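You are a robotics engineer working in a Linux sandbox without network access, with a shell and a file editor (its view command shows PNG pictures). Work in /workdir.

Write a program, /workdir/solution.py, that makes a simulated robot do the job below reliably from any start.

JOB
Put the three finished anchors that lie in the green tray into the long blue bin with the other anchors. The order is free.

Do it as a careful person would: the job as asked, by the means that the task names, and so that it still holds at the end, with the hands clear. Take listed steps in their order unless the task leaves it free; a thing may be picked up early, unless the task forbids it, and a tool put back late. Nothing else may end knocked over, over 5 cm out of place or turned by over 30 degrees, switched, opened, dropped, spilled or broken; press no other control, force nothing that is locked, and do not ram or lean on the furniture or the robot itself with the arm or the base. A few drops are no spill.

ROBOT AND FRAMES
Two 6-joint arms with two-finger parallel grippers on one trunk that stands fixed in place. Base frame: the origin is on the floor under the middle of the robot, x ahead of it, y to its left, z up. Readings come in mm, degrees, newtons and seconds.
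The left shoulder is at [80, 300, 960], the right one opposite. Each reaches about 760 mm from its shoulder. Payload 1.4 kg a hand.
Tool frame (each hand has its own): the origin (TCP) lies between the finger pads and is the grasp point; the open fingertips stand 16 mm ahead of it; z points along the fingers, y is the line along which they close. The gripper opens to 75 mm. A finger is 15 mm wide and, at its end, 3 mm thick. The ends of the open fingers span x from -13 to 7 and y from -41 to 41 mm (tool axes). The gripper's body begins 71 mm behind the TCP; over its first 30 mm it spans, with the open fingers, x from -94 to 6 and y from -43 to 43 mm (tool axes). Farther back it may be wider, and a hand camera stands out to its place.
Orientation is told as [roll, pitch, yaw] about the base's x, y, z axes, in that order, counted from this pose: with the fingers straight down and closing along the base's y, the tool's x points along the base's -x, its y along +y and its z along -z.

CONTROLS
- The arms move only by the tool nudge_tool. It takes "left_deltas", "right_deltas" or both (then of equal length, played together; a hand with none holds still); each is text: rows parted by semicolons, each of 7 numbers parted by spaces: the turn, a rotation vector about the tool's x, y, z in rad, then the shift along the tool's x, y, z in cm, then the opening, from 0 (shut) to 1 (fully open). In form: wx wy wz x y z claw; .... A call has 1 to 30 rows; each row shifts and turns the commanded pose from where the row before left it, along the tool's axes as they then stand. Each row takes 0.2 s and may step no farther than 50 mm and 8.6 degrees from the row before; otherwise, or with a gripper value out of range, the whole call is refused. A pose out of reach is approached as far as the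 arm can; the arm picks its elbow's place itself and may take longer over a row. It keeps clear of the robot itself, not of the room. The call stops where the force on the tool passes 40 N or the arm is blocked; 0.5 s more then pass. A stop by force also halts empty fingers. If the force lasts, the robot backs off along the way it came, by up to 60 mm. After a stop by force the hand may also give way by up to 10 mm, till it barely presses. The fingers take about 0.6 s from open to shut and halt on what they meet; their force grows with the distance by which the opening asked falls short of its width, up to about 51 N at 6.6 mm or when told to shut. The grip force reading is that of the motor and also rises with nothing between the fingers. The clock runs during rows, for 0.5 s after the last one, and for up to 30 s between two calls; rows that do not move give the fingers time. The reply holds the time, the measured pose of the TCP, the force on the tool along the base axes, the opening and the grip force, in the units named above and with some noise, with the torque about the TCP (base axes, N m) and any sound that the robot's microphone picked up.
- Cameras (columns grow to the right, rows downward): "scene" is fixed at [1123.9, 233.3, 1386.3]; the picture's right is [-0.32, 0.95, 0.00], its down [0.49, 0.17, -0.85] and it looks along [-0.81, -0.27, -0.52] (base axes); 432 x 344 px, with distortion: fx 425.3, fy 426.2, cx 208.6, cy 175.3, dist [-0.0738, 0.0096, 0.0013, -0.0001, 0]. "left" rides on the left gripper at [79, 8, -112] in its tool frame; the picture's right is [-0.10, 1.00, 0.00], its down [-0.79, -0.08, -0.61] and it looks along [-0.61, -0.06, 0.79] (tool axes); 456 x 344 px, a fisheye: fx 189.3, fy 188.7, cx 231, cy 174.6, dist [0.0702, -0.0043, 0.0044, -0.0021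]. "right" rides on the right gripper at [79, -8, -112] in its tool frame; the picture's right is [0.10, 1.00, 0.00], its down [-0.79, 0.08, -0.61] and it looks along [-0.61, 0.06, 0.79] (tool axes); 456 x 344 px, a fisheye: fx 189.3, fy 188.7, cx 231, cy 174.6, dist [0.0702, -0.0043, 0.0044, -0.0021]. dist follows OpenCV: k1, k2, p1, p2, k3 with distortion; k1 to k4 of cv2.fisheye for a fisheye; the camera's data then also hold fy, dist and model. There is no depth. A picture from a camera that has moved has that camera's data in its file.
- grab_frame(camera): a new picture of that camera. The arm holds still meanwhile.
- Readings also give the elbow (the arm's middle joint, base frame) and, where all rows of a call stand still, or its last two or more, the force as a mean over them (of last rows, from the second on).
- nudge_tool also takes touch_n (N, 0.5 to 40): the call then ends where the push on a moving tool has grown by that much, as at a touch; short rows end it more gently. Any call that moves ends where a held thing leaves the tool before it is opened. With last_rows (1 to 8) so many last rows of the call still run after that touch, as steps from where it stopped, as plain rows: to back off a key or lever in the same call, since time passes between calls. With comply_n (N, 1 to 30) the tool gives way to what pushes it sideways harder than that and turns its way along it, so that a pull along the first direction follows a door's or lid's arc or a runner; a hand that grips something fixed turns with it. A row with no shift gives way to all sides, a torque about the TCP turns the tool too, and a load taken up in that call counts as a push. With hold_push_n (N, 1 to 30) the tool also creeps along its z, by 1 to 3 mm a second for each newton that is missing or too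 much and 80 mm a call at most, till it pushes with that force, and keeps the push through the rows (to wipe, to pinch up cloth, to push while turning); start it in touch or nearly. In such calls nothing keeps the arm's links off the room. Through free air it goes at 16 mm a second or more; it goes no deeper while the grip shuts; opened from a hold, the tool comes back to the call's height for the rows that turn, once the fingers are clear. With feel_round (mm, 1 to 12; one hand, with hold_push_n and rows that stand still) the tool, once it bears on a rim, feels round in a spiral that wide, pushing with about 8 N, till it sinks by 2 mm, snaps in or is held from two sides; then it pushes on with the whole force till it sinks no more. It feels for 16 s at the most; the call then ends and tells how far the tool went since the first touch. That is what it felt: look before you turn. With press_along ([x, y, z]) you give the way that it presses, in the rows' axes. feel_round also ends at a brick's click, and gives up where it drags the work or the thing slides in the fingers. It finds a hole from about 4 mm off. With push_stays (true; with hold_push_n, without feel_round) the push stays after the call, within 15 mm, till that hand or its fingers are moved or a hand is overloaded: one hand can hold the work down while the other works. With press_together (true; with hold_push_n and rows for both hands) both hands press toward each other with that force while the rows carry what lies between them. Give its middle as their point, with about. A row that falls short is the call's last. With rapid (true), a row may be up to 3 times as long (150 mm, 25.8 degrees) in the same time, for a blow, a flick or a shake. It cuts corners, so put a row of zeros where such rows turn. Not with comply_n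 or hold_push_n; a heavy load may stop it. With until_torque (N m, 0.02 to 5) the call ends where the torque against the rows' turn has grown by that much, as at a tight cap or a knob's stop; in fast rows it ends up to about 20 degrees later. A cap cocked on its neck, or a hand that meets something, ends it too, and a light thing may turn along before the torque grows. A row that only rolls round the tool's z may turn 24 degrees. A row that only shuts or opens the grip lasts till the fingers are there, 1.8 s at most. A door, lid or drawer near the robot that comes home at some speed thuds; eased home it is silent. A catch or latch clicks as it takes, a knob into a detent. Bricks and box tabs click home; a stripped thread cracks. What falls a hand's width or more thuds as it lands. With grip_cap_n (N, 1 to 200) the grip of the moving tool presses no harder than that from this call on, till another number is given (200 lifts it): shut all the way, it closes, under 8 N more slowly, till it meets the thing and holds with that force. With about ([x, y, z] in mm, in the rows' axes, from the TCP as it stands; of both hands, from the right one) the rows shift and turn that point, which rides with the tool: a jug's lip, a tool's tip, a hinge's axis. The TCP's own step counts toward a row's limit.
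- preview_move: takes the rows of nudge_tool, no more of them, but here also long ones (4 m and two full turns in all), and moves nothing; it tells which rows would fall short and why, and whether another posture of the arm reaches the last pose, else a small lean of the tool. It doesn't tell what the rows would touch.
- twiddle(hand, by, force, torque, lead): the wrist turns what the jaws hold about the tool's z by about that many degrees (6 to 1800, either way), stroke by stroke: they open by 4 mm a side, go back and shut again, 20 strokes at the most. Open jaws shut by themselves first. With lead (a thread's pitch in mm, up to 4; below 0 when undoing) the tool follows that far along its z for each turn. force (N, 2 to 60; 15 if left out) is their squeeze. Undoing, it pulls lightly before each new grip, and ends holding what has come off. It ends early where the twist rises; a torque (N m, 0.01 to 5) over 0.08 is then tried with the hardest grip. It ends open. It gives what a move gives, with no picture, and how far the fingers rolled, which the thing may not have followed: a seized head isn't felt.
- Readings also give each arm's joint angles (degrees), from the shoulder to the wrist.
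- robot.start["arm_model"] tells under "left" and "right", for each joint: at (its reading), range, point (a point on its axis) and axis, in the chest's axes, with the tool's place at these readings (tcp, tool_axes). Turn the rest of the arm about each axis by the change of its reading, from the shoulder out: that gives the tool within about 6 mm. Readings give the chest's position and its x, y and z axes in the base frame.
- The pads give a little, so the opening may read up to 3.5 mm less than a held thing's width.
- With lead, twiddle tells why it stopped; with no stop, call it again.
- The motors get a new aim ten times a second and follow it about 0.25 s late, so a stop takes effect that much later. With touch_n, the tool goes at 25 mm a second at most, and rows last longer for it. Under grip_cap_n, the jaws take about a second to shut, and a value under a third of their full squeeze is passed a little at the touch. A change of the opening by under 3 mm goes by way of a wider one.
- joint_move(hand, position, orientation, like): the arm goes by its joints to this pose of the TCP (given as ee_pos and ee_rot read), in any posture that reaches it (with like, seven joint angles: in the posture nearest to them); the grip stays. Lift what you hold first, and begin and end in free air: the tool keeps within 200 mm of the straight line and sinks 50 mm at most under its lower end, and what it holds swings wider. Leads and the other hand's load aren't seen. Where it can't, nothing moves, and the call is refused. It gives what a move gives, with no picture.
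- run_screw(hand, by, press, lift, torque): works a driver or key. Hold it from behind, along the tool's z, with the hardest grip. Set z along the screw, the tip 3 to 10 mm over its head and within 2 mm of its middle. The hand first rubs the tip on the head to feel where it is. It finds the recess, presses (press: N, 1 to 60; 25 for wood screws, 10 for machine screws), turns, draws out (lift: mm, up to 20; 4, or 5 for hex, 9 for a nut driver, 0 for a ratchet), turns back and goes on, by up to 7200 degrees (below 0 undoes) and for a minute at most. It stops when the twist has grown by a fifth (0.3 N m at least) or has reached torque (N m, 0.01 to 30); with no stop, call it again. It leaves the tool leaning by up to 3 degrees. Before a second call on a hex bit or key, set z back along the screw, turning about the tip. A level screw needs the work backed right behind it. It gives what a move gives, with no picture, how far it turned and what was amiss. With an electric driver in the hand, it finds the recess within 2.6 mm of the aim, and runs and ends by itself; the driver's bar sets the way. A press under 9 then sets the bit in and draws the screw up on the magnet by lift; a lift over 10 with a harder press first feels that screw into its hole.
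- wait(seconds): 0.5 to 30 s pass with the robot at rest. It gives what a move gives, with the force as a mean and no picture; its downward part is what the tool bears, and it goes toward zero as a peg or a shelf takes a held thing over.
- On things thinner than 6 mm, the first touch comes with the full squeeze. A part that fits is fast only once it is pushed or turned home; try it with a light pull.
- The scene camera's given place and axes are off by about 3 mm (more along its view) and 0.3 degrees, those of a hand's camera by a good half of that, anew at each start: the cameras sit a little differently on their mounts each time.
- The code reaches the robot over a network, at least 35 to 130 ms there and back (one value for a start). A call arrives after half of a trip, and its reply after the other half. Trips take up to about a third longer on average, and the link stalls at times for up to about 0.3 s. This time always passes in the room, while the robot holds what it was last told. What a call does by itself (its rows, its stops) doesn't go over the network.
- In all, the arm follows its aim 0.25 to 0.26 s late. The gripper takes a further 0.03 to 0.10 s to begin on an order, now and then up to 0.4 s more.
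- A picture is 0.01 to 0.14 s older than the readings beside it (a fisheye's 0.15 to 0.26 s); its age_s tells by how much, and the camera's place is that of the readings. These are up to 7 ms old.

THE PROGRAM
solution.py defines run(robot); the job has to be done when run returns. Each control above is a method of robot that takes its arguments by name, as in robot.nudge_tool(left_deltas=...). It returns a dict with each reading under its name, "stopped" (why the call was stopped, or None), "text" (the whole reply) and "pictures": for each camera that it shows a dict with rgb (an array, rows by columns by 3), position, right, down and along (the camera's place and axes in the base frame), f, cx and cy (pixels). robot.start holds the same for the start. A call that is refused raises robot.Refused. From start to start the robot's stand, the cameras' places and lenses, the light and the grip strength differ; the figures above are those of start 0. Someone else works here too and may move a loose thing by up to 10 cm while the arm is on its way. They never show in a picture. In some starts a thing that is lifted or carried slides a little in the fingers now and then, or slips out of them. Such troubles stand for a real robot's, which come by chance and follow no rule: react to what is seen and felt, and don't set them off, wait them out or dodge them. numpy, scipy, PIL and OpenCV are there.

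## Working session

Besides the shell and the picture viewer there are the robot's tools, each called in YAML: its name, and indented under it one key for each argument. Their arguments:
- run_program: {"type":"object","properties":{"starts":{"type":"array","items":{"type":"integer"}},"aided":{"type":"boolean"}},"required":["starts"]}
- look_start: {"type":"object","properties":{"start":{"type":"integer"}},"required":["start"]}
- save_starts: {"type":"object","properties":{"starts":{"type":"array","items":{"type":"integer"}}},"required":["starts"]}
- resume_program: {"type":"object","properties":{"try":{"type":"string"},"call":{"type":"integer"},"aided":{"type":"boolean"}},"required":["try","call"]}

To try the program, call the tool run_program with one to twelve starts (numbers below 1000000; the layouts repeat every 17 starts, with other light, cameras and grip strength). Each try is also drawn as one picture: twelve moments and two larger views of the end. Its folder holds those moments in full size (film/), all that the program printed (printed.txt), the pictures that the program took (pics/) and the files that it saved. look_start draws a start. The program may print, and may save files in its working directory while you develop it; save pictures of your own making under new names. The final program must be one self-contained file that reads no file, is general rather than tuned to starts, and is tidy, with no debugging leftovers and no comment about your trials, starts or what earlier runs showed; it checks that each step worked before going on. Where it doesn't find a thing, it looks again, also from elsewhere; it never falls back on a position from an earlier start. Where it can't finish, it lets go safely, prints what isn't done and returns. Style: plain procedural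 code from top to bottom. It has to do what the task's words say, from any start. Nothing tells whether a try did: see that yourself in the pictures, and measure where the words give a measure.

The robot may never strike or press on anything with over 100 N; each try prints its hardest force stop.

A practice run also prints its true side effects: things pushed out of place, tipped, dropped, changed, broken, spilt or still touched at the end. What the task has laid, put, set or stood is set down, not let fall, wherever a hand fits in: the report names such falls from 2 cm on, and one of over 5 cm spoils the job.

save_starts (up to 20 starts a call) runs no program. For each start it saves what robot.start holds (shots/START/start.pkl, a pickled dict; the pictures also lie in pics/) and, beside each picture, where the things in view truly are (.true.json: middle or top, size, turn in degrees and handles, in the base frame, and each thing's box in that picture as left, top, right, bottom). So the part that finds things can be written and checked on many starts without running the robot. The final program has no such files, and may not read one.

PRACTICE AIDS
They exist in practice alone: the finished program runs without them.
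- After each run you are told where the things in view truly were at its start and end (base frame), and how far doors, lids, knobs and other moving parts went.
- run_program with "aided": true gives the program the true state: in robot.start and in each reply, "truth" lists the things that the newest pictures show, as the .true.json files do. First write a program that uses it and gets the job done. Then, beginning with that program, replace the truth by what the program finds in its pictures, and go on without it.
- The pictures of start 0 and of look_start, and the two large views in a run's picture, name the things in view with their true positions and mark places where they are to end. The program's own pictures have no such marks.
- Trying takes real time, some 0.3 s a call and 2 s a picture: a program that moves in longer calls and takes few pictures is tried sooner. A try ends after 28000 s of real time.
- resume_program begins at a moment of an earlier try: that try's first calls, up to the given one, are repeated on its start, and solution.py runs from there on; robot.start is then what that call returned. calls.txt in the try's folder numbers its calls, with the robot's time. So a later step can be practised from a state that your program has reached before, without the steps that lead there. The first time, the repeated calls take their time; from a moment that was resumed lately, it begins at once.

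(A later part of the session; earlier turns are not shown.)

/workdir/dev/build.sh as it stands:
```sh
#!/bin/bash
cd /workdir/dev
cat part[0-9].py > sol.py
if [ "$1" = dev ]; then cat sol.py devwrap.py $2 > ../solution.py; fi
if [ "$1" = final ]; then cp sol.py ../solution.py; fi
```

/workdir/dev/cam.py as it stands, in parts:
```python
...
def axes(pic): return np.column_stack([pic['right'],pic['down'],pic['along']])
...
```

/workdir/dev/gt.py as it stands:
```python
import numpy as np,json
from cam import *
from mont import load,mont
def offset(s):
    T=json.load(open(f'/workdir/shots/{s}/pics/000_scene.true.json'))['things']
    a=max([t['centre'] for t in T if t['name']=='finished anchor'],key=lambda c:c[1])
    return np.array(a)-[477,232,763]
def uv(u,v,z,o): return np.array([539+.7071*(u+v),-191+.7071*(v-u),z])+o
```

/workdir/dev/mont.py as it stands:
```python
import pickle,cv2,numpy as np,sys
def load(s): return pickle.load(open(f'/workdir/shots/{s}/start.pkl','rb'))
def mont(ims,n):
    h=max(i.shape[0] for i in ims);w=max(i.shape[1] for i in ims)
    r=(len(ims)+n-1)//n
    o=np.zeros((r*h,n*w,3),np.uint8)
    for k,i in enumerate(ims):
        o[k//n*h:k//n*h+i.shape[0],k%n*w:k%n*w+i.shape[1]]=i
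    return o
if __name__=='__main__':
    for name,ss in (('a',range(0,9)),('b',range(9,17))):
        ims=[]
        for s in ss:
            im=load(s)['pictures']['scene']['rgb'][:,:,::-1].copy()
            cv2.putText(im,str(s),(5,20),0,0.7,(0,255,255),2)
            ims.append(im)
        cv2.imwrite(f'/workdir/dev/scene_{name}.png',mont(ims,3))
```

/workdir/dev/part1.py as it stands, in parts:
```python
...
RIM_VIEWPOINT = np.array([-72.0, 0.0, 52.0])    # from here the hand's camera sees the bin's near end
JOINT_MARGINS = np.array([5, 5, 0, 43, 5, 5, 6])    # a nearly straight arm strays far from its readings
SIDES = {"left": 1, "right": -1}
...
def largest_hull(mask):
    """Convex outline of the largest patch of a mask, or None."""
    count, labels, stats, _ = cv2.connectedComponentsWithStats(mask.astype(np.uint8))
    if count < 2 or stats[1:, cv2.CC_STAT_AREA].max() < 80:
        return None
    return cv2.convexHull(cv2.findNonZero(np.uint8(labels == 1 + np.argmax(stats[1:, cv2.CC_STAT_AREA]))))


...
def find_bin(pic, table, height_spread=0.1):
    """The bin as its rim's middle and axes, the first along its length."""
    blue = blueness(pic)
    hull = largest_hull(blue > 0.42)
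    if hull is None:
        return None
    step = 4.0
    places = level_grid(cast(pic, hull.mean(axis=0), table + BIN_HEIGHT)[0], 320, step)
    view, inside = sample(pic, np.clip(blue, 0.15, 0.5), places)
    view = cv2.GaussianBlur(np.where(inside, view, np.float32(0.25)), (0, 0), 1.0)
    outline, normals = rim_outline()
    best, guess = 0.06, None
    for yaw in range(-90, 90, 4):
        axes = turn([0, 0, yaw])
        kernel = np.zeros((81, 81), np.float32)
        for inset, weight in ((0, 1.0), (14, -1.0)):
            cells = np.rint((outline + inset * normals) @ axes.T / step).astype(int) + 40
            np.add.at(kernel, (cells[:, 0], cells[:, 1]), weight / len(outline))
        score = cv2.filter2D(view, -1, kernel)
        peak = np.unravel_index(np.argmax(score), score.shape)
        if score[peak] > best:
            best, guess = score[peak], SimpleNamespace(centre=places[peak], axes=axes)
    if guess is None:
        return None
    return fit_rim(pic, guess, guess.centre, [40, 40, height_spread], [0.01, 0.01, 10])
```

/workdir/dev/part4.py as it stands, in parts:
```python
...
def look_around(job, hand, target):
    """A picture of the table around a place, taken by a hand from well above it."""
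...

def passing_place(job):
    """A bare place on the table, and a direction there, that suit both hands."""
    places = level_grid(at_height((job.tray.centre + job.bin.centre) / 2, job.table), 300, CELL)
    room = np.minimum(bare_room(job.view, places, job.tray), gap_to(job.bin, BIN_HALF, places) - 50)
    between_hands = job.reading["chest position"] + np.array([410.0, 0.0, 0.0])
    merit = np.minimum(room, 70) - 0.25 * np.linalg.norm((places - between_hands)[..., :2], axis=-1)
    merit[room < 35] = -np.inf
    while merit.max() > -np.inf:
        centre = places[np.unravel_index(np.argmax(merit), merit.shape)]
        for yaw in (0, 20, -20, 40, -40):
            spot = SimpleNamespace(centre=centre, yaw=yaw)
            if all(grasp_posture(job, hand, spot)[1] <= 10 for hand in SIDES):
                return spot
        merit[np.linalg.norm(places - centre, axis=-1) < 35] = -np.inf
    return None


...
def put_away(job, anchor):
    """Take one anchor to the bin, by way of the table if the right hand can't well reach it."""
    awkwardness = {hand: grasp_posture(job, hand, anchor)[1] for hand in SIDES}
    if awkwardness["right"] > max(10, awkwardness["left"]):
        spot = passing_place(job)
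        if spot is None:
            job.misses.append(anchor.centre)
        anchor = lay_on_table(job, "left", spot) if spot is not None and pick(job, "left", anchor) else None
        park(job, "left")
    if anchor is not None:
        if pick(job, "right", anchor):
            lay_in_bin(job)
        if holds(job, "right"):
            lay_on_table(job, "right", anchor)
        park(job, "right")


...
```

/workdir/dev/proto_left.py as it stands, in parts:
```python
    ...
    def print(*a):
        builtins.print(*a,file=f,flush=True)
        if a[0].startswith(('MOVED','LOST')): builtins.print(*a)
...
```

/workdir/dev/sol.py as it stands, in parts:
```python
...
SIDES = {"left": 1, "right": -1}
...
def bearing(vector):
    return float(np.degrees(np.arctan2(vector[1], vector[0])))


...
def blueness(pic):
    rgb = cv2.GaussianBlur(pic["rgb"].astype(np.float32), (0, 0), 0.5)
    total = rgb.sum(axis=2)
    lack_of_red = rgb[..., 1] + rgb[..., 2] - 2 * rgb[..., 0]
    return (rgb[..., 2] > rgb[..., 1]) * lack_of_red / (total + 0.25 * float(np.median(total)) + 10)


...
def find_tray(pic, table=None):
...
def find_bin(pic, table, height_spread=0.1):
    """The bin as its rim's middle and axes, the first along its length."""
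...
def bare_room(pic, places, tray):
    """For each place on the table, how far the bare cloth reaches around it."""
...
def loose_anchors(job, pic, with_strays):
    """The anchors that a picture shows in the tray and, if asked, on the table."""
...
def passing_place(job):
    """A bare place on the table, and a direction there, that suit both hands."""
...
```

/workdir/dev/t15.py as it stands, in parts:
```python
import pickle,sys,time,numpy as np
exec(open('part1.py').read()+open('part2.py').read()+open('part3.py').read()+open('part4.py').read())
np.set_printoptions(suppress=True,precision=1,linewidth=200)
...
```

View /workdir/runs/017_start103/film.png

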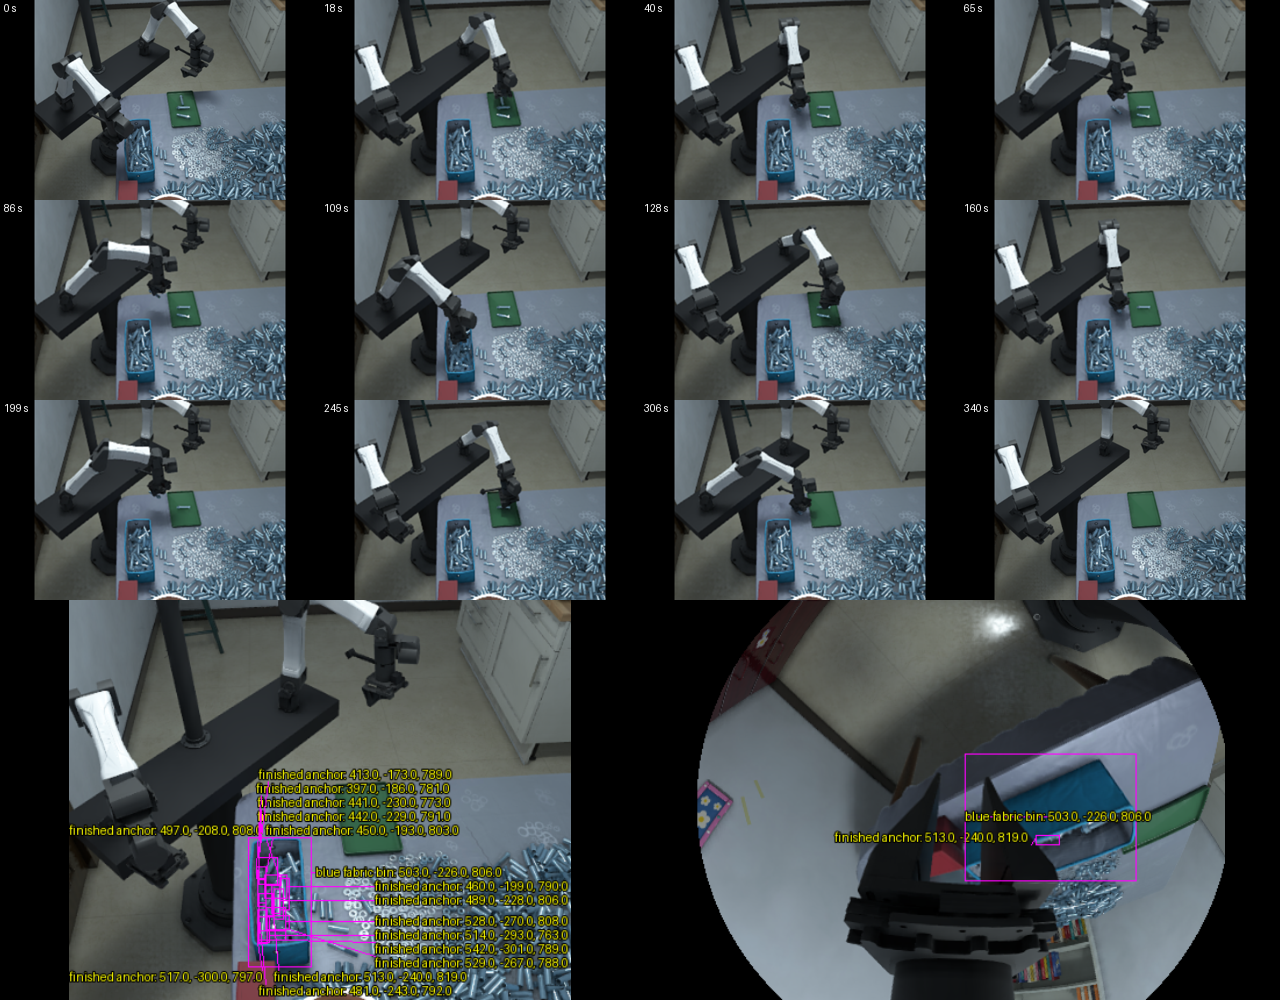

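```bash
cd /workdir/dev && sed -n 1,75p ../runs/017_start100/log.txt | cut -c1-190; python - <<'E'
import glob,re,numpy as np
for d in sorted(glob.glob('/workdir/runs/01[257]_start*')):
    L=open(d+'/log.txt').read().split('\n'); out=[]
    for i,l in enumerate(L):
        if l.startswith('== pick'):
            e=np.array(re.search(r'<\[([^\]]*)\]',l).group(1).split(),float)
            for m in L[i:i+40]:
                if '> find_bars' in m:
                    c=[np.array(x.split(),float) for x in re.findall(r'<\[([^\]]*)\]',m)]
                    out.append(int(min([np.linalg.norm((x-e)[:2]) for x in c]+[99]))); break
    print(d[-12:],out,end=' | ')
E
```

```text
      . l 2.0 [313.0, 410.5, 939.5] [0.2, -4.6, -0.1] F [4.3, 0.0, 1.0] w 44.2 T 0.38 q 6.3 106.5 aim [310. 410. 940.]  
      . r 3.8 [311.9, -411.1, 937.1] [-0.3, -4.8, -0.2] F [2.9, -0.4, 1.1] w 44.1 T 0.36 q 6.1 107.3 aim [ 310. -410.  940.]  
    pic 0 scene
  > find_tray pic -> box[554.5 163.1 758.4] yaw -45 lean 0.0
  > find_bin pic 747.2 -> None
      . l 6.7 [459.0, 213.2, 995.0] [-0.4, -15.9, -12.7] F [-8.0, 2.6, -3.6] w 44.2 T -1.01 q 26.0 68.5 aim [461. 213. 990.]  
    pic 1 left
      . l 9.5 [309.2, 407.7, 941.1] [0.3, -4.2, -0.1] F [2.8, 0.7, 0.0] w 44.2 T 0.01 q 5.6 107.0 aim [310. 410. 940.]  
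  > find_bin pic 747.2 -> None
  > fit_rim pic box[ 570.4 -235.3  856.2] yaw -46 lean 0.0 [40 40 15] -> box[ 565.8 -232.1  853.5] yaw -48 lean 0.0
  > find_bin pic 747.2 -> box[ 565.8 -232.1  853.5] yaw -48 lean 0.0
== survey 
    pic 2 scene
  > find_tray pic 745.3 -> box[554.  164.6 756.5] yaw -45 lean 0.0
  > find_bin pic 745.3 -> None
  > find_bars pic -> [<[512.5 209.3 756.3] y-48 l83 s0.94> <[554.5 166.9 756.3] y45 l81 s0.86> <[590.9 117.1 756.3] y23 l83 s0.80>]
  > survey  -> [<[512.5 209.3 756.3] y-48 l83 s0.94> <[554.5 166.9 756.3] y45 l81 s0.86> <[590.9 117.1 756.3] y23 l83 s0.80>]
  > grasp_posture  left <[512.5 209.3 756.3] y-48 l83 s0.94> -> [[-47.7 10 0] 0.0]
  > grasp_posture  right <[512.5 209.3 756.3] y-48 l83 s0.94> -> [None inf]
  > grasp_posture  left <[391.9  18.3 745.3] y0 l0 s0.00> -> [[0 10 0] 0.0]
  > grasp_posture  right <[391.9  18.3 745.3] y0 l0 s0.00> -> [[0 10 0] 0.0]
  > passing_place  -> <[391.9  18.3 745.3] y0 l0 s0.00>
== pick  left <[512.5 209.3 756.3] y-48 l83 s0.94>
  > grasp_posture  left <[512.5 209.3 756.3] y-48 l83 s0.94> -> [[-47.7 10 0] 0.0]
      . l 29.1 [511.3, 212.9, 912.0] [0.8, -10.5, -47.0] F [-12.1, 2.4, -1.2] w 44.2 T -1.05 q 44.4 57.5 aim [513. 209. 906.]  
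      . l 30.3 [515.0, 211.3, 852.3] [1.0, -10.7, -47.1] F [2.7, 1.1, 1.6] w 44.2 T 0.89 q 46.6 67.3 aim [513. 209. 845.]  
    pic 3 left
  > find_bars pic -> [<[524.6 186.6 756.5] y-45 l81 s0.95>]
  > grasp_posture  left <[524.6 186.6 756.5] y-45 l81 s0.95> -> [[-45.4 10 0] 0.0]
      . l 31.6 [521.8, 187.7, 816.7] [-0.4, -9.7, -46.0] F [-8.4, 2.4, -0.1] w 44.2 T -1.32 q 53.5 62.9 aim [525. 187. 817.]  
      . l 32.4 [526.8, 186.7, 801.4] [-0.1, -10.2, -46.0] F [-4.5, 1.3, 1.2] w 44.2 T -0.21 q 55.3 63.2 aim [525. 187. 797.]  
    pic 4 left
  > find_bars pic -> [<[522.1 185.1 756.3] y-47 l84 s0.97>]
  > offset_from_hand  left <[522.1 185.1 756.3] y-47 l84 s0.97> -> [2.  4.5]
      . l 33.7 [527.4, 186.1, 790.5] [-0.1, -10.1, -46.1] F [5.7, -0.4, 0.2] w 44.2 T 1.00 q 56.4 63.6 aim [525. 187. 787.]  
== feel_down  left 720.3
      . l 34.5 [527.2, 186.3, 787.9] [-0.1, -10.1, -46.1] F [-1.3, 0.4, 2.2] w 44.2 T 0.75 q 56.7 63.8 aim [525. 187. 784.]  
      . l 35.2 [527.2, 186.2, 785.0] [-0.1, -10.2, -46.1] F [-0.3, -0.2, 1.0] w 44.2 T 0.37 q 56.8 64.2 aim [525. 187. 781.]  
      . l 36.0 [527.1, 186.2, 781.9] [-0.1, -10.2, -46.1] F [-0.1, -0.2, 2.0] w 44.2 T 0.92 q 57.0 64.6 aim [525. 187. 778.]  
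      . l 36.8 [527.0, 186.1, 778.7] [-0.1, -10.2, -46.1] F [-0.3, 0.1, 1.8] w 44.2 T 0.73 q 57.3 64.8 aim [525. 187. 775.]  
      . l 37.6 [527.0, 186.2, 774.5] [-0.1, -10.1, -46.1] F [-0.4, -0.1, 2.3] w 44.2 T 0.96 q 57.8 64.9 aim [525. 187. 772.]  
      . l 38.3 [527.6, 186.3, 773.1] [-0.1, -10.2, -46.1] F [0.7, -0.2, 1.6] w 44.2 T 0.81 q 57.9 64.9 aim [525. 187. 769.]  
      . l 39.1 [527.5, 186.2, 772.8] [-0.1, -10.2, -46.1] F [-1.8, 0.0, 2.8] w 44.2 T 0.92 q 58.0 64.9 aim [525. 187. 766.]  
      . l 39.9 [527.5, 186.1, 772.6] [-0.1, -10.2, -46.0] F [-1.3, 1.2, 3.5] w 44.2 T 1.29 q 58.0 64.9 aim [525. 187. 763.]  
      . l 40.6 [527.6, 185.9, 773.6] [-0.1, -10.2, -46.0] F [-0.9, 0.0, 2.6] w 44.2 T 1.05 q 57.9 64.9 aim [525. 187. 773.]  
  > feel_down  left 720.3 -> True
    pic 5 left
  > find_bars pic -> [<[513.4 193.2 767.7] y-49 l70 s0.92>]
  > offset_from_hand  left <[513.4 193.2 767.7] y-49 l70 s0.92> -> [14.8  6. ]
      . l 42.0 [527.2, 186.2, 773.2] [0.0, -10.0, -46.0] F [-4.2, 0.7, 0.7] w 12.9 T -0.38 q 57.9 65.0 aim [525. 187. 773.]  
      . l 43.0 [520.0, 188.1, 801.9] [-1.3, -8.0, -45.8] F [0.1, 0.4, -3.6] w 12.9 T -1.59 q 56.4 61.1 aim [525. 187. 821.]  
      . l 43.7 [520.5, 188.0, 816.1] [-1.2, -8.1, -45.8] F [-6.3, 2.3, -2.3] w 12.9 T -1.94 q 55.4 59.6 aim [525. 187. 833.]  
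      . l 44.5 [521.0, 187.6, 818.6] [-1.2, -8.2, -45.8] F [0.4, 1.3, -3.6] w 12.9 T -1.58 q 55.3 59.2 aim [525. 187. 836.]  
  > pick  left <[512.5 209.3 756.3] y-48 l83 s0.94> -> True
== lay_on_table  left <[391.9  18.3 745.3] y0 l0 s0.00>
      . l 46.9 [391.4, 18.8, 831.3] [-1.1, -8.8, -0.2] F [1.0, -0.5, -1.9] w 12.9 T -0.62 q 42.3 79.9 aim [392.  18. 836.]  
      . l 47.9 [394.9, 14.9, 806.3] [-2.1, -9.9, -0.1] F [0.0, -0.4, 1.0] w 12.9 T 0.45 q 44.1 82.7 aim [392.  18. 797.]  
      . l 49.1 [394.1, 15.9, 804.5] [-2.1, -9.8, 0.3] F [-2.2, 1.7, 0.2] w 13.6 T -0.32 q 44.1 83.2 aim [392.  18. 797.]  
== feel_down  left 731.6
      . l 49.9 [394.4, 15.1, 802.3] [-2.1, -9.8, 0.3] F [-2.0, 1.3, 1.2] w 13.6 T 0.10 q 44.4 83.2 aim [392.  18. 794.]  
      . l 50.6 [395.2, 14.8, 799.6] [-2.2, -9.9, 0.3] F [0.2, 0.7, 0.9] w 13.6 T 0.33 q 44.7 83.3 aim [392.  18. 791.]  
      . l 51.4 [395.2, 15.1, 796.6] [-2.1, -9.8, 0.3] F [-0.2, -0.2, 0.6] w 13.6 T 0.19 q 45.0 83.5 aim [392.  18. 788.]  
      . l 52.2 [395.3, 14.7, 794.6] [-2.2, -9.9, 0.3] F [0.2, 1.0, 1.6] w 13.6 T 0.59 q 45.3 83.5 aim [392.  18. 785.]  
      . l 53.0 [395.0, 14.6, 790.8] [-2.1, -9.9, 0.3] F [-0.9, 0.4, 0.2] w 13.6 T -0.12 q 45.6 83.9 aim [392.  18. 782.]  
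      . l 53.8 [395.3, 14.0, 788.0] [-2.2, -9.9, 0.3] F [0.8, 0.8, 0.5] w 13.6 T 0.18 q 46.0 83.9 aim [392.  18. 779.]  
      . l 54.6 [395.0, 14.2, 785.6] [-2.2, -9.9, 0.3] F [0.4, 0.9, 0.4] w 13.6 T 0.09 q 46.1 84.2 aim [392.  18. 776.]  
      . l 55.4 [394.7, 14.3, 781.8] [-2.1, -9.8, 0.3] F [4.0, -2.0, -0.9] w 13.6 T 0.31 q 46.6 84.4 aim [392.  18. 773.]  
      . l 56.1 [395.4, 14.4, 779.2] [-2.1, -9.9, 0.3] F [-0.3, -0.7, 0.3] w 13.6 T 0.14 q 46.9 84.5 aim [392.  18. 770.]  
      . l 56.9 [396.2, 14.5, 776.2] [-2.2, -10.0, 0.4] F [0.5, -0.1, 1.8] w 13.6 T 0.85 q 47.2 84.6 aim [392.  18. 767.]  
      . l 57.6 [395.7, 13.9, 772.6] [-2.2, -9.9, 0.3] F [-0.6, 0.6, 0.9] w 13.6 T 0.17 q 47.7 84.6 aim [392.  18. 764.]  
      . l 58.4 [396.2, 14.0, 769.4] [-2.2, -9.9, 0.3] F [-2.3, 2.0, 0.8] w 13.6 T -0.26 q 48.1 84.7 aim [392.  18. 761.]  
      . l 59.2 [396.2, 13.8, 769.1] [-2.2, -9.9, 0.3] F [0.3, 1.1, 2.2] w 13.6 T 0.83 q 48.1 84.7 aim [392.  18. 758.]  
      . l 60.0 [396.0, 13.4, 769.1] [-2.2, -9.9, 0.3] F [0.1, 0.5, 3.6] w 13.6 T 1.43 q 48.1 84.8 aim [392.  18. 755.]  
      . l 60.7 [396.6, 14.4, 768.7] [-2.2, -9.9, 0.4] F [0.4, -0.3, 5.8] w 13.6 T 2.52 q 48.2 84.8 aim [392.  18. 752.]  
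      . l 61.5 [396.6, 14.5, 769.6] [-2.2, -9.9, 0.4] F [1.3, -1.1, 0.7] w 13.6 T 0.68 q 48.1 84.7 aim [392.  18. 764.]  
/012_start18 [7, 13, 5, 10, 5, 11] | /012_start19 [4, 3, 6, 11, 6, 2] | /012_start20 [15, 4, 11, 4, 15, 4] | /012_start21 [17, 5, 11, 6, 8, 6] | /012_start22 [10, 8, 21, 9, 12, 10, 4, 9] | /012_start23 [2, 15, 3, 15, 2, 15] | /012_start24 [8, 14, 8, 13, 3, 13] | /012_start25 [5, 6, 5, 5, 10, 3] | /015_start18 [5, 14, 7, 11, 5, 13, 15, 15] | /015_start19 [4, 3, 5, 9, 6, 5] | /015_start20 [15, 5, 12, 6, 15, 4] | /015_start22 [9, 7, 11, 8, 4, 8] | /015_start23 [2, 17, 4, 16, 2, 16] | /015_start25 [5, 8, 8, 3, 8, 2] | 017_start100 [25, 15, 16, 14, 14, 15] | 017_start101 [16, 16, 6, 15, 5, 14] | 017_start102 [6, 14, 3, 15, 4, 14] | 017_start103 [7, 12, 5, 13, 8, 14] | 017_start104 [3, 9, 11, 12, 8, 9] | 017_start105 [13, 4, 10, 4, 7, 5] | 017_start106 [15, 5, 8, 5, 5, 4] | 017_start107 [4, 11, 6, 14, 6, 11] | 017_start108 [12, 14, 5, 13, 6, 13] | 017_start109 [3, 14, 6, 11, 6, 10] | 017_start110 [18, 2, 8, 2, 12, 1] | 017_start111 [3, 8, 4, 7, 5, 7] | 
```

```bash
cd /workdir/dev && for d in ../runs/017_*; do echo -n "$(basename $d | cut -c10-):$(grep -c 'find_bin.*None' $d/log.txt)/$(grep -c 'find_tray.*None' $d/log.txt)/$(grep -c 'fit_rim.*None' $d/log.txt) "; done; echo; python - <<'E'
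import pickle,numpy as np
exec(''.join(open(f'part{i}.py').read() for i in (1,2,3,4)))
D=pickle.load(open('../runs/017_start100/D.pkl','rb'))
p=D[0][1]; b=blueness(p)
im=np.hstack([p['rgb'][...,::-1],cv2.cvtColor(np.uint8(np.clip(b/0.7,0,1)*255),cv2.COLOR_GRAY2BGR)])
cv2.imwrite('v.png',cv2.resize(im,None,fx=1.6,fy=1.6))
print(np.percentile(b,[50,99,99.5,99.9]), p['rgb'].reshape(-1,3).mean(0))
E
cat t6.py | head -40
```

```text
100:6/0/0 101:0/0/0 102:0/0/0 103:2/0/2 104:0/0/0 105:0/0/0 106:0/0/0 107:0/0/0 108:0/0/0 109:0/0/0 110:0/0/0 111:0/0/0 
[0.06618547 0.27141295 0.36875025 0.4055802 ] [ 91.51272475 105.47154258 113.72144165]
import gt, numpy as np, part1 as S,time
from mont import load
np.set_printoptions(suppress=True,precision=1,linewidth=200)
for s in list(range(34))+[45,46,50]:
    o=gt.offset(s); p=load(s)['pictures']['scene']
    t=S.find_tray(p); tb=t.centre[2]-.7*16
    t0=time.process_time()
    b=S.find_bin(p,tb,30); t1=time.process_time()-t0; b2=S.find_bin(p,750)
    f=lambda x,c: None if x is None else '%s %.0f %s'%((x.centre-o-c).round().astype(int),S.bearing(x.axes[:,0]),getattr(x,'support',None) or round(x.misfit,2))
    print(s,f(b,[539,-191,859]),'|',f(b2,[539,-191,859]),'|',f(t,[516,191,761]),round(t1,2))
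```

View /workdir/dev/v.png

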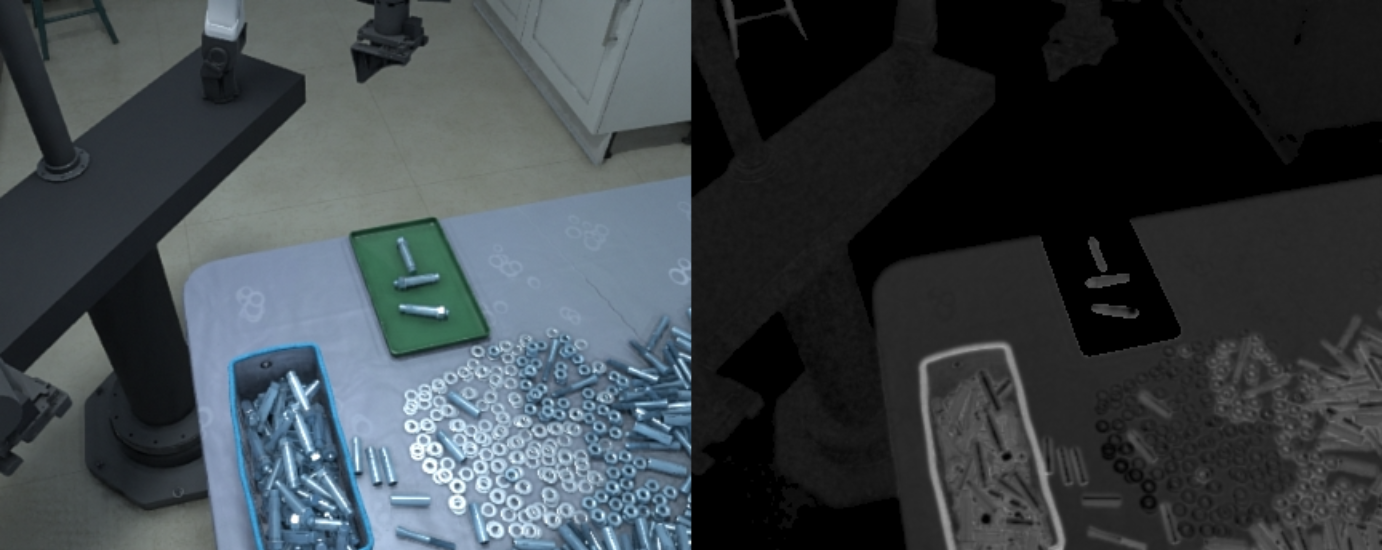

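save_starts:
  starts: [200,201,202,203,204,205,206,207,208,209,210,211,212,213,214,215,216,217,218,219]

```text
shots/200: start.pkl, pics/000_scene.true.json, pics/000_right.true.json, pics/000_left.true.json
shots/201: start.pkl, pics/000_scene.true.json, pics/000_right.true.json, pics/000_left.true.json
shots/202: start.pkl, pics/000_scene.true.json, pics/000_right.true.json, pics/000_left.true.json
shots/203: start.pkl, pics/000_scene.true.json, pics/000_right.true.json, pics/000_left.true.json
shots/204: start.pkl, pics/000_scene.true.json, pics/000_right.true.json, pics/000_left.true.json
shots/205: start.pkl, pics/000_scene.true.json, pics/000_right.true.json, pics/000_left.true.json
shots/206: start.pkl, pics/000_scene.true.json, pics/000_right.true.json, pics/000_left.true.json
shots/207: start.pkl, pics/000_scene.true.json, pics/000_right.true.json, pics/000_left.true.json
shots/208: start.pkl, pics/000_scene.true.json, pics/000_right.true.json, pics/000_left.true.json
shots/209: start.pkl, pics/000_scene.true.json, pics/000_right.true.json, pics/000_left.true.json
shots/210: start.pkl, pics/000_scene.true.json, pics/000_right.true.json, pics/000_left.true.json
shots/211: start.pkl, pics/000_scene.true.json, pics/000_right.true.json, pics/000_left.true.json
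shots/212: start.pkl, pics/000_scene.true.json, pics/000_right.true.json, pics/000_left.true.json
shots/213: start.pkl, pics/000_scene.true.json, pics/000_right.true.json, pics/000_left.true.json
shots/214: start.pkl, pics/000_scene.true.json, pics/000_right.true.json, pics/000_left.true.json
shots/215: start.pkl, pics/000_scene.true.json, pics/000_right.true.json, pics/000_left.true.json
shots/216: start.pkl, pics/000_scene.true.json, pics/000_right.true.json, pics/000_left.true.json
shots/217: start.pkl, pics/000_scene.true.json, pics/000_right.true.json, pics/000_left.true.json
shots/218: start.pkl, pics/000_scene.true.json, pics/000_right.true.json, pics/000_left.true.json
shots/219: start.pkl, pics/000_scene.true.json, pics/000_right.true.json, pics/000_left.true.json
```

```bash
cd /workdir/dev && cat gt.py mont.py; grep -n 'None' ../runs/017_start103/log.txt | grep -v grasp_posture | cut -c1-170; sed -n 3,8p ../runs/017_start103/log.txt | cut -c1-170
```

```text
import numpy as np,json
from cam import *
from mont import load,mont
def offset(s):
    T=json.load(open(f'/workdir/shots/{s}/pics/000_scene.true.json'))['things']
    a=max([t['centre'] for t in T if t['name']=='finished anchor'],key=lambda c:c[1])
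    return np.array(a)-[477,232,763]
def uv(u,v,z,o): return np.array([539+.7071*(u+v),-191+.7071*(v-u),z])+o
import pickle,cv2,numpy as np,sys
def load(s): return pickle.load(open(f'/workdir/shots/{s}/start.pkl','rb'))
def mont(ims,n):
    h=max(i.shape[0] for i in ims);w=max(i.shape[1] for i in ims)
    r=(len(ims)+n-1)//n
    o=np.zeros((r*h,n*w,3),np.uint8)
    for k,i in enumerate(ims):
        o[k//n*h:k//n*h+i.shape[0],k%n*w:k%n*w+i.shape[1]]=i
    return o
if __name__=='__main__':
    for name,ss in (('a',range(0,9)),('b',range(9,17))):
        ims=[]
        for s in ss:
            im=load(s)['pictures']['scene']['rgb'][:,:,::-1].copy()
            cv2.putText(im,str(s),(5,20),0,0.7,(0,255,255),2)
            ims.append(im)
        cv2.imwrite(f'/workdir/dev/scene_{name}.png',mont(ims,3))
160:  > lay_in_bin  -> None
166:  > fit_rim pic box[ 500.2 -226.1  860.9] yaw -46 lean 0.0 [40 40 0.1] -> None
167:  > find_bin pic 751.9 -> None
314:  > lay_in_bin  -> None
463:  > lay_in_bin  -> None
469:  > fit_rim pic box[ 499.9 -227.9  860.9] yaw -46 lean 0.0 [40 40 0.1] -> None
470:  > find_bin pic 751.9 -> None
    pic 0 scene
  > find_tray pic -> box[477.4 162.7 756.6] yaw -45 lean 0.0
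  > fit_rim pic box[ 497.2 -225.1  854.4] yaw -46 lean 0.0 [40 40 15] -> box[ 504.9 -227.6  863.7] yaw -44 lean 0.0
  > find_bin pic 745.4 -> box[ 504.9 -227.6  863.7] yaw -44 lean 0.0
== survey 
    pic 1 scene
```

save_starts:
  starts: [220,221,222,223,224,225,226,227,228,229,230,231,232,233,234,235,236,237,238,239]

```text
shots/220: start.pkl, pics/000_scene.true.json, pics/000_right.true.json, pics/000_left.true.json
shots/221: start.pkl, pics/000_scene.true.json, pics/000_right.true.json, pics/000_left.true.json
shots/222: start.pkl, pics/000_scene.true.json, pics/000_right.true.json, pics/000_left.true.json
shots/223: start.pkl, pics/000_scene.true.json, pics/000_right.true.json, pics/000_left.true.json
shots/224: start.pkl, pics/000_scene.true.json, pics/000_right.true.json, pics/000_left.true.json
shots/225: start.pkl, pics/000_scene.true.json, pics/000_right.true.json, pics/000_left.true.json
shots/226: start.pkl, pics/000_scene.true.json, pics/000_right.true.json, pics/000_left.true.json
shots/227: start.pkl, pics/000_scene.true.json, pics/000_right.true.json, pics/000_left.true.json
shots/228: start.pkl, pics/000_scene.true.json, pics/000_right.true.json, pics/000_left.true.json
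shots/229: start.pkl, pics/000_scene.true.json, pics/000_right.true.json, pics/000_left.true.json
shots/230: start.pkl, pics/000_scene.true.json, pics/000_right.true.json, pics/000_left.true.json
shots/231: start.pkl, pics/000_scene.true.json, pics/000_right.true.json, pics/000_left.true.json
shots/232: start.pkl, pics/000_scene.true.json, pics/000_right.true.json, pics/000_left.true.json
shots/233: start.pkl, pics/000_scene.true.json, pics/000_right.true.json, pics/000_left.true.json
shots/234: start.pkl, pics/000_scene.true.json, pics/000_right.true.json, pics/000_left.true.json
shots/235: start.pkl, pics/000_scene.true.json, pics/000_right.true.json, pics/000_left.true.json
shots/236: start.pkl, pics/000_scene.true.json, pics/000_right.true.json, pics/000_left.true.json
shots/237: start.pkl, pics/000_scene.true.json, pics/000_right.true.json, pics/000_left.true.json
shots/238: start.pkl, pics/000_scene.true.json, pics/000_right.true.json, pics/000_left.true.json
shots/239: start.pkl, pics/000_scene.true.json, pics/000_right.true.json, pics/000_left.true.json
```

save_starts:
  starts: [240,241,242,243,244,245,246,247,248,249,250,251,252,253,254,255,256,257,258,259]

```text
shots/240: start.pkl, pics/000_scene.true.json, pics/000_right.true.json, pics/000_left.true.json
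shots/241: start.pkl, pics/000_scene.true.json, pics/000_right.true.json, pics/000_left.true.json
shots/242: start.pkl, pics/000_scene.true.json, pics/000_right.true.json, pics/000_left.true.json
shots/243: start.pkl, pics/000_scene.true.json, pics/000_right.true.json, pics/000_left.true.json
shots/244: start.pkl, pics/000_scene.true.json, pics/000_right.true.json, pics/000_left.true.json
shots/245: start.pkl, pics/000_scene.true.json, pics/000_right.true.json, pics/000_left.true.json
shots/246: start.pkl, pics/000_scene.true.json, pics/000_right.true.json, pics/000_left.true.json
shots/247: start.pkl, pics/000_scene.true.json, pics/000_right.true.json, pics/000_left.true.json
shots/248: start.pkl, pics/000_scene.true.json, pics/000_right.true.json, pics/000_left.true.json
shots/249: start.pkl, pics/000_scene.true.json, pics/000_right.true.json, pics/000_left.true.json
shots/250: start.pkl, pics/000_scene.true.json, pics/000_right.true.json, pics/000_left.true.json
shots/251: start.pkl, pics/000_scene.true.json, pics/000_right.true.json, pics/000_left.true.json
shots/252: start.pkl, pics/000_scene.true.json, pics/000_right.true.json, pics/000_left.true.json
shots/253: start.pkl, pics/000_scene.true.json, pics/000_right.true.json, pics/000_left.true.json
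shots/254: start.pkl, pics/000_scene.true.json, pics/000_right.true.json, pics/000_left.true.json
shots/255: start.pkl, pics/000_scene.true.json, pics/000_right.true.json, pics/000_left.true.json
shots/256: start.pkl, pics/000_scene.true.json, pics/000_right.true.json, pics/000_left.true.json
shots/257: start.pkl, pics/000_scene.true.json, pics/000_right.true.json, pics/000_left.true.json
shots/258: start.pkl, pics/000_scene.true.json, pics/000_right.true.json, pics/000_left.true.json
shots/259: start.pkl, pics/000_scene.true.json, pics/000_right.true.json, pics/000_left.true.json
```

```bash
cd /workdir/dev && cat > t18.py <<'E'
import pickle,sys,glob,time,json,numpy as np
exec(''.join(open(f'part{i}.py').read() for i in (1,2,3,4)))
import gt
from mont import load
np.set_printoptions(suppress=True,precision=0,linewidth=200)
a,b=map(int,sys.argv[1:3])
for s in range(a,b):
    S=load(s); p=S['pictures']['scene']; o=gt.offset(s)
    job=SimpleNamespace(misses=[],stowed=0,robot=SimpleNamespace(start=S),reading=S)
    job.tray=find_tray(p)
    if job.tray is None: print(s,'NO TRAY'); continue
    job.table=job.tray.centre[2]-.7*16; t0=job.table; job.bin=find_bin(p,job.table,15)
    pk=np.percentile(blueness(p),99.9)
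    if job.bin is None: print(s,'NO BIN %.2f'%pk, round(t0)); continue
    job.table+=.7*(job.bin.centre[2]-109-job.table); job.level=dict.fromkeys(SIDES,job.table)
    job.view=p; job.tray=find_tray(p,job.table); b2=find_bin(p,job.table); job.bin=b2 or job.bin
    B=loose_anchors(job,p,False)
    A=[np.array([*c,763.])+o for c in ((477,232),(517,191),(554,143))]
    err=[int(min([np.linalg.norm((x.centre-t)[:2]) for x in B]+[99])) for t in A]
    sp=passing_place(job)
    be=(job.bin.centre-o-[539,-191,859])
    flag = len(B)!=3 or max(err)>16 or abs(job.table-750)>10 or np.abs(be).max()>12 or b2 is None or sp is None or abs(bearing(job.bin.axes[:,0])+45)>3 or min(x.score for x in B)<.65
    if flag: print(s,'pk %.2f'%pk,'table',round(t0),round(job.table),'bin',be,round(bearing(job.bin.axes[:,0])),b2 is not None,'n',len(B),err,[round(x.score,2) for x in B],[round(x.length) for x in B],sp and sp.centre-o)
print('done')
E
(OMP_NUM_THREADS=1 python t18.py 200 230 > a.txt 2>&1 &  OMP_NUM_THREADS=1 python t18.py 230 260 > b.txt 2>&1; wait); cat a.txt b.txt
```

```text
Still running in the background as job /tmp/bash_jobs.1000/eb177d9d74a2 (pid 5931).
```

```bash
cd /workdir/dev && cat a.txt b.txt; uptime
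```

```text
203 NO BIN 0.41 747
204 pk 0.51 table 730 739 bin [ -7.  -2. -11.] -45 True n 3 [5, 5, 6] [0.97, 0.95, 0.93] [85, 79, 82] [382.  28. 739.]
205 pk 0.58 table 724 736 bin [ -5. -12. -14.] -46 True n 2 [57, 8, 6] [0.7, 0.59] [79, 78] [419.  46. 736.]
208 pk 0.56 table 730 739 bin [ -2.   1. -11.] -45 True n 3 [4, 4, 4] [0.88, 0.81, 0.86] [75, 83, 77] [421.  57. 739.]
210 NO BIN 0.39 743
221 pk 0.54 table 757 762 bin [14. -2. 12.] -45 True n 3 [5, 8, 5] [0.9, 0.81, 0.76] [93, 78, 80] [422.  45. 762.]
226 pk 0.53 table 740 752 bin [1. 2. 2.] -46 True n 1 [6, 50, 99] [0.8] [73] [374.  60. 752.]
done
234 pk 0.49 table 745 743 bin [-7. -4. -7.] -43 True n 3 [6, 5, 4] [0.79, 0.79, 0.74] [83, 89, 84] None
237 pk 0.53 table 749 755 bin [-12. -11.   5.] -45 True n 3 [10, 8, 10] [0.78, 0.85, 0.66] [89, 77, 82] None
238 NO BIN 0.37 749
244 NO BIN 0.40 752
249 pk 0.52 table 750 761 bin [ 1. -9. 11.] -45 True n 3 [9, 10, 12] [0.92, 0.82, 0.78] [89, 78, 80] [375.  42. 761.]
253 NO BIN 0.42 750
254 pk 0.51 table 760 763 bin [ -7. -18.  13.] -45 True n 3 [12, 12, 14] [0.84, 0.84, 0.68] [86, 78, 78] None
255 pk 0.53 table 751 746 bin [-10.   2.  -4.] -45 True n 3 [18, 13, 11] [0.94, 0.7, 0.7] [87, 79, 80] [372. 112. 746.]
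258 pk 0.48 table 742 731 bin [-16.   2. -19.] -45 True n 3 [18, 16, 13] [0.93, 0.82, 0.8] [86, 80, 82] [384.  96. 731.]
done
 21:52:55 up  6:04,  0 users,  load average: 0.94, 0.98, 0.67
```

```bash
cd /workdir/dev && python - <<'E'
from mont import *
ims=[]
for s in (234,237,254,205,226,258,238,210,255):
    im=load(s)['pictures']['scene']['rgb'][:,:,::-1].copy(); cv2.putText(im,str(s),(5,20),0,0.7,(0,255,255),2); ims.append(im)
cv2.imwrite('v.png',mont(ims,3))
E
```

```text
(no output)
```

View /workdir/dev/v.png

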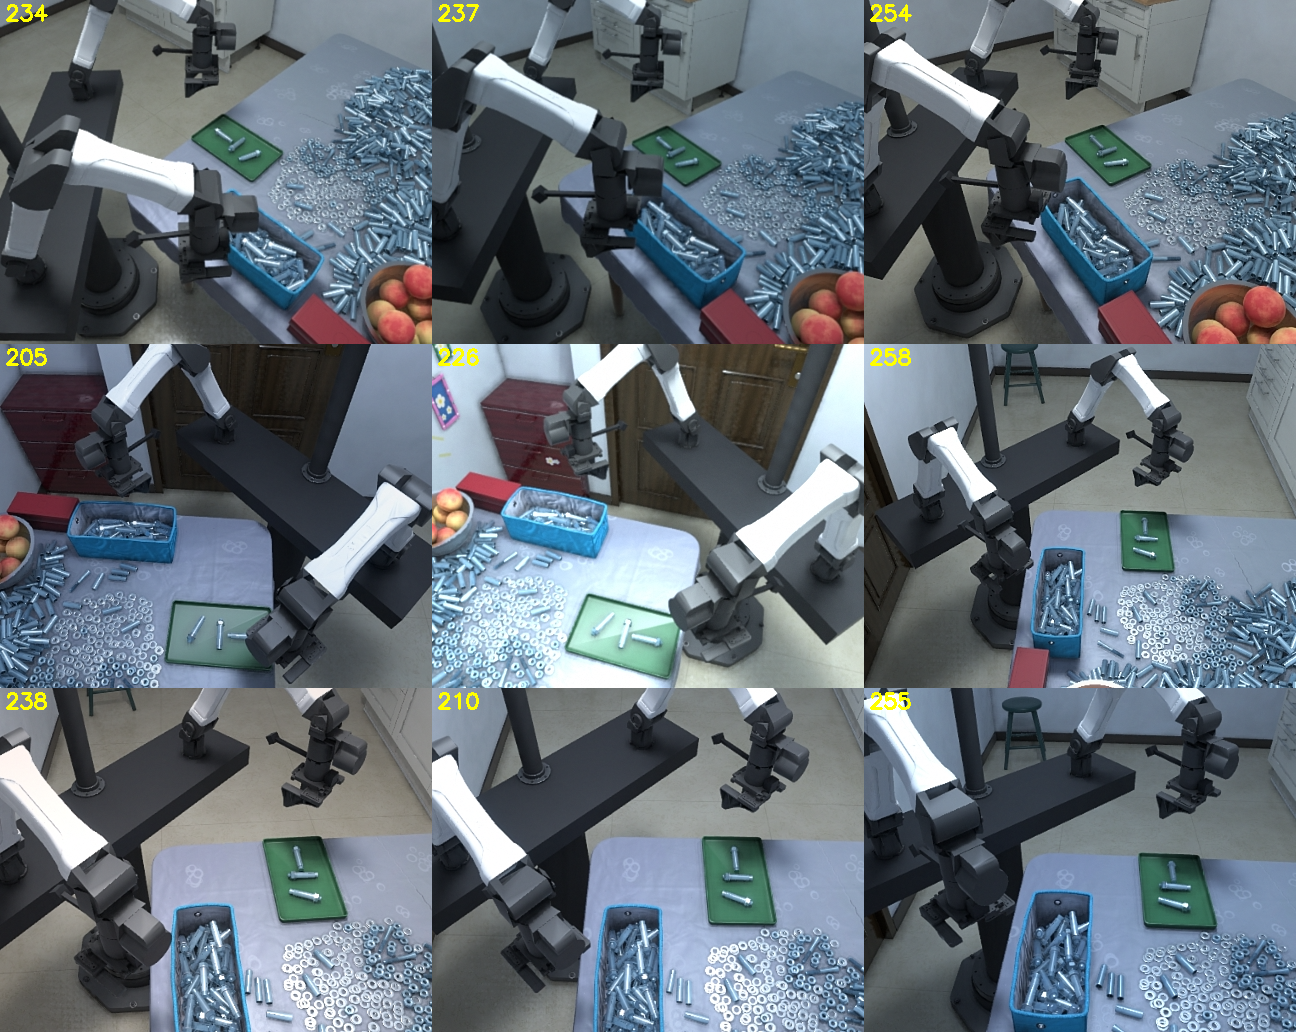

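```bash
cd /workdir/dev && mkdir -p bak2 && cp part?.py bak2/ && python - <<'E'
s=open('part1.py').read()
s=s.replace("    hull = largest_hull(blue > 0.42)\n","    hull = largest_hull(blue > np.clip(0.8 * np.percentile(blue, 99.9), 0.3, 0.42))\n")
open('part1.py','w').write(s)
s=open('part4.py').read()
s=s.replace('''def passing_place(job):
    """A bare place on the table, and a direction there, that suit both hands."""''','''def passing_place(job, pic):
    """A place that a picture shows to be bare, and a direction there, that suit both hands."""''')
s=s.replace("room = np.minimum(bare_room(job.view, places, job.tray), gap","room = np.minimum(bare_room(pic, places, job.tray), gap")
s=s.replace('''    between_hands = job.reading["chest position"] + np.array([410.0, 0.0, 0.0])
''','''    between_hands = job.reading["chest position"] + BETWEEN_HANDS
''')
s=s.replace('''        spot = passing_place(job)
''','''        spot = passing_place(job, job.view) or passing_place(
            job, look_around(job, "left", job.reading["chest position"] + BETWEEN_HANDS))
''')
open('part4.py','w').write(s)
s=open('part1.py').read()
s=s.replace('''JOINT_MARGINS =''','''BETWEEN_HANDS = np.array([410.0, 0.0, 0.0])     # from the chest; both hands reach there with ease
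JOINT_MARGINS =''',1)
open('part1.py','w').write(s)
E
sed -i 's/passing_place(job)/passing_place(job,p)/' t18.py
python - <<'E'
import numpy as np,sys
sys.path.insert(0,'/workdir/dev')
import os; os.chdir('/workdir/dev')
exec(''.join(open(f'part{i}.py').read() for i in (1,)))
import gt; from mont import load
for s in (203,210,238,244,253,255):
    p=load(s)['pictures']['scene']; t=find_tray(p); b=find_bin(p,t.centre[2]-11,15)
    print(s,b and ((b.centre-gt.offset(s)-[539,-191,859]).round(),round(bearing(b.axes[:,0]))))
E
./build.sh dev
```

```text
203 (array([-13.,   3., -17.]), -45)
210 (array([-17.,   5., -18.]), -45)
238 (array([-11.,  -3., -10.]), -45)
244 (array([ -2.,   7., -11.]), -46)
253 (array([-11.,   3., -16.]), -46)
255 (array([-12.,   3.,  -6.]), -45)
```

```bash
cd /workdir/dev && cat > t19.py <<'E'
import numpy as np,pickle,glob
exec(open('part1.py').read())
import gt; from mont import load
R=[]
pics=[(s,load(s)['pictures']['scene']) for s in list(range(34))+[45,46,50]+list(range(200,260))]
pics+=[(int(d.split('start')[1]),pickle.load(open(d+'/D.pkl','rb'))[0][1]) for d in sorted(glob.glob('../runs/017_*'))]
for s,p in pics:
    t=find_tray(p); t0=t.centre[2]-11.2; b=find_bin(p,t0,15); b2=find_bin(p,t0,60)
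    if b is None or b2 is None: print(s,'none'); continue
    R.append((s,t0-750,b.centre[2]-859,b2.centre[2]-859,t.misfit,np.percentile(blueness(p),99.9),*p['position']))
R=np.array(R); np.save('R.npy',R)
np.set_printoptions(suppress=True,precision=2,linewidth=200)
print(R[:,1:4].mean(0),R[:,1:4].std(0),np.corrcoef(R[:,1],R[:,3])[0,1])
for w in (0,.3,.5,.7,1):
    e=R[:,1]+w*(R[:,2]-R[:,1]); print(w,e.mean().round(1),e.std().round(1),np.sort(e)[[0,1,2,-3,-2,-1]])
print(R[np.argsort(R[:,3])][:12]); print(R[np.argsort(R[:,1])][:8])
E
OMP_NUM_THREADS=1 python t19.py
```

```text
[-2.5  -1.72 -2.06] [7.61 6.56 7.73] 0.29439826020622495
0 -2.5 7.6 [-25.77 -20.18 -19.53  13.54  16.28  16.88]
0.3 -2.3 6.4 [-20.91 -16.44 -15.8   12.02  12.23  12.63]
0.5 -2.1 6.0 [-17.67 -15.49 -13.95  10.43  11.68  13.6 ]
0.7 -2.0 6.0 [-18.29 -14.89 -14.43  11.83  12.3   14.57]
1 -1.7 6.6 [-22.48 -18.12 -17.47  13.93  15.09  16.03]
[[ 258.     -8.5   -22.48  -27.51    0.01    0.48 1074.5  -637.1  1779.2 ]
 [ 203.     -3.25  -17.47  -23.58    0.01    0.41  811.1  -475.9  1629.9 ]
 [ 210.     -7.35  -18.12  -22.91    0.01    0.39  778.2  -400.7  1649.  ]
 [ 100.     -2.82  -15.88  -21.37    0.01    0.41  807.6  -512.9  1606.6 ]
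 [ 253.     -0.34  -15.45  -21.05    0.01    0.42  904.4  -475.6  1573.1 ]
 [ 234.     -5.45   -8.42  -20.49    0.01    0.49  445.2  -628.1  1600.  ]
 [ 233.     -0.53  -12.53  -15.09    0.01    0.55 1137.5   386.7  1807.1 ]
 [ 244.      2.37  -11.23  -14.09    0.01    0.4   815.5  -600.9  1465.4 ]
 [ 238.     -1.4    -9.43  -12.63    0.01    0.37  789.7  -488.3  1586.8 ]
 [ 241.     -6.87  -11.04  -11.68    0.01    0.6   886.6   436.9  1511.1 ]
 [ 248.     -8.72  -10.74  -11.32    0.01    0.48  717.7  -608.8  1536.2 ]
 [ 222.     -5.63  -10.52  -10.95    0.01    0.56 1398.1   213.1  1588.3 ]]
[[ 205.    -25.77   -9.57   -6.39    0.      0.58  693.7   364.   1648.7 ]
 [ 208.    -20.18   -7.72   -6.87    0.01    0.56  855.8   141.6  1662.2 ]
 [ 204.    -19.53   -7.09   -5.85    0.01    0.51  997.2    78.7  1594.2 ]
 [ 227.    -16.06   -7.29   -7.28    0.01    0.56  933.1   254.   1592.5 ]
 [ 201.    -15.06   -1.14    1.12    0.01    0.56  956.9    95.4  1654.1 ]
 [ 109.    -14.47   -5.05    0.14    0.      0.56  956.    395.3  1936.1 ]
 [   7.    -12.73   -4.8    -3.69    0.      0.53  893.9   -18.4  1664.3 ]
 [ 224.    -12.65   -2.17   -0.95    0.01    0.59  965.5    20.8  1628.3 ]]
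```

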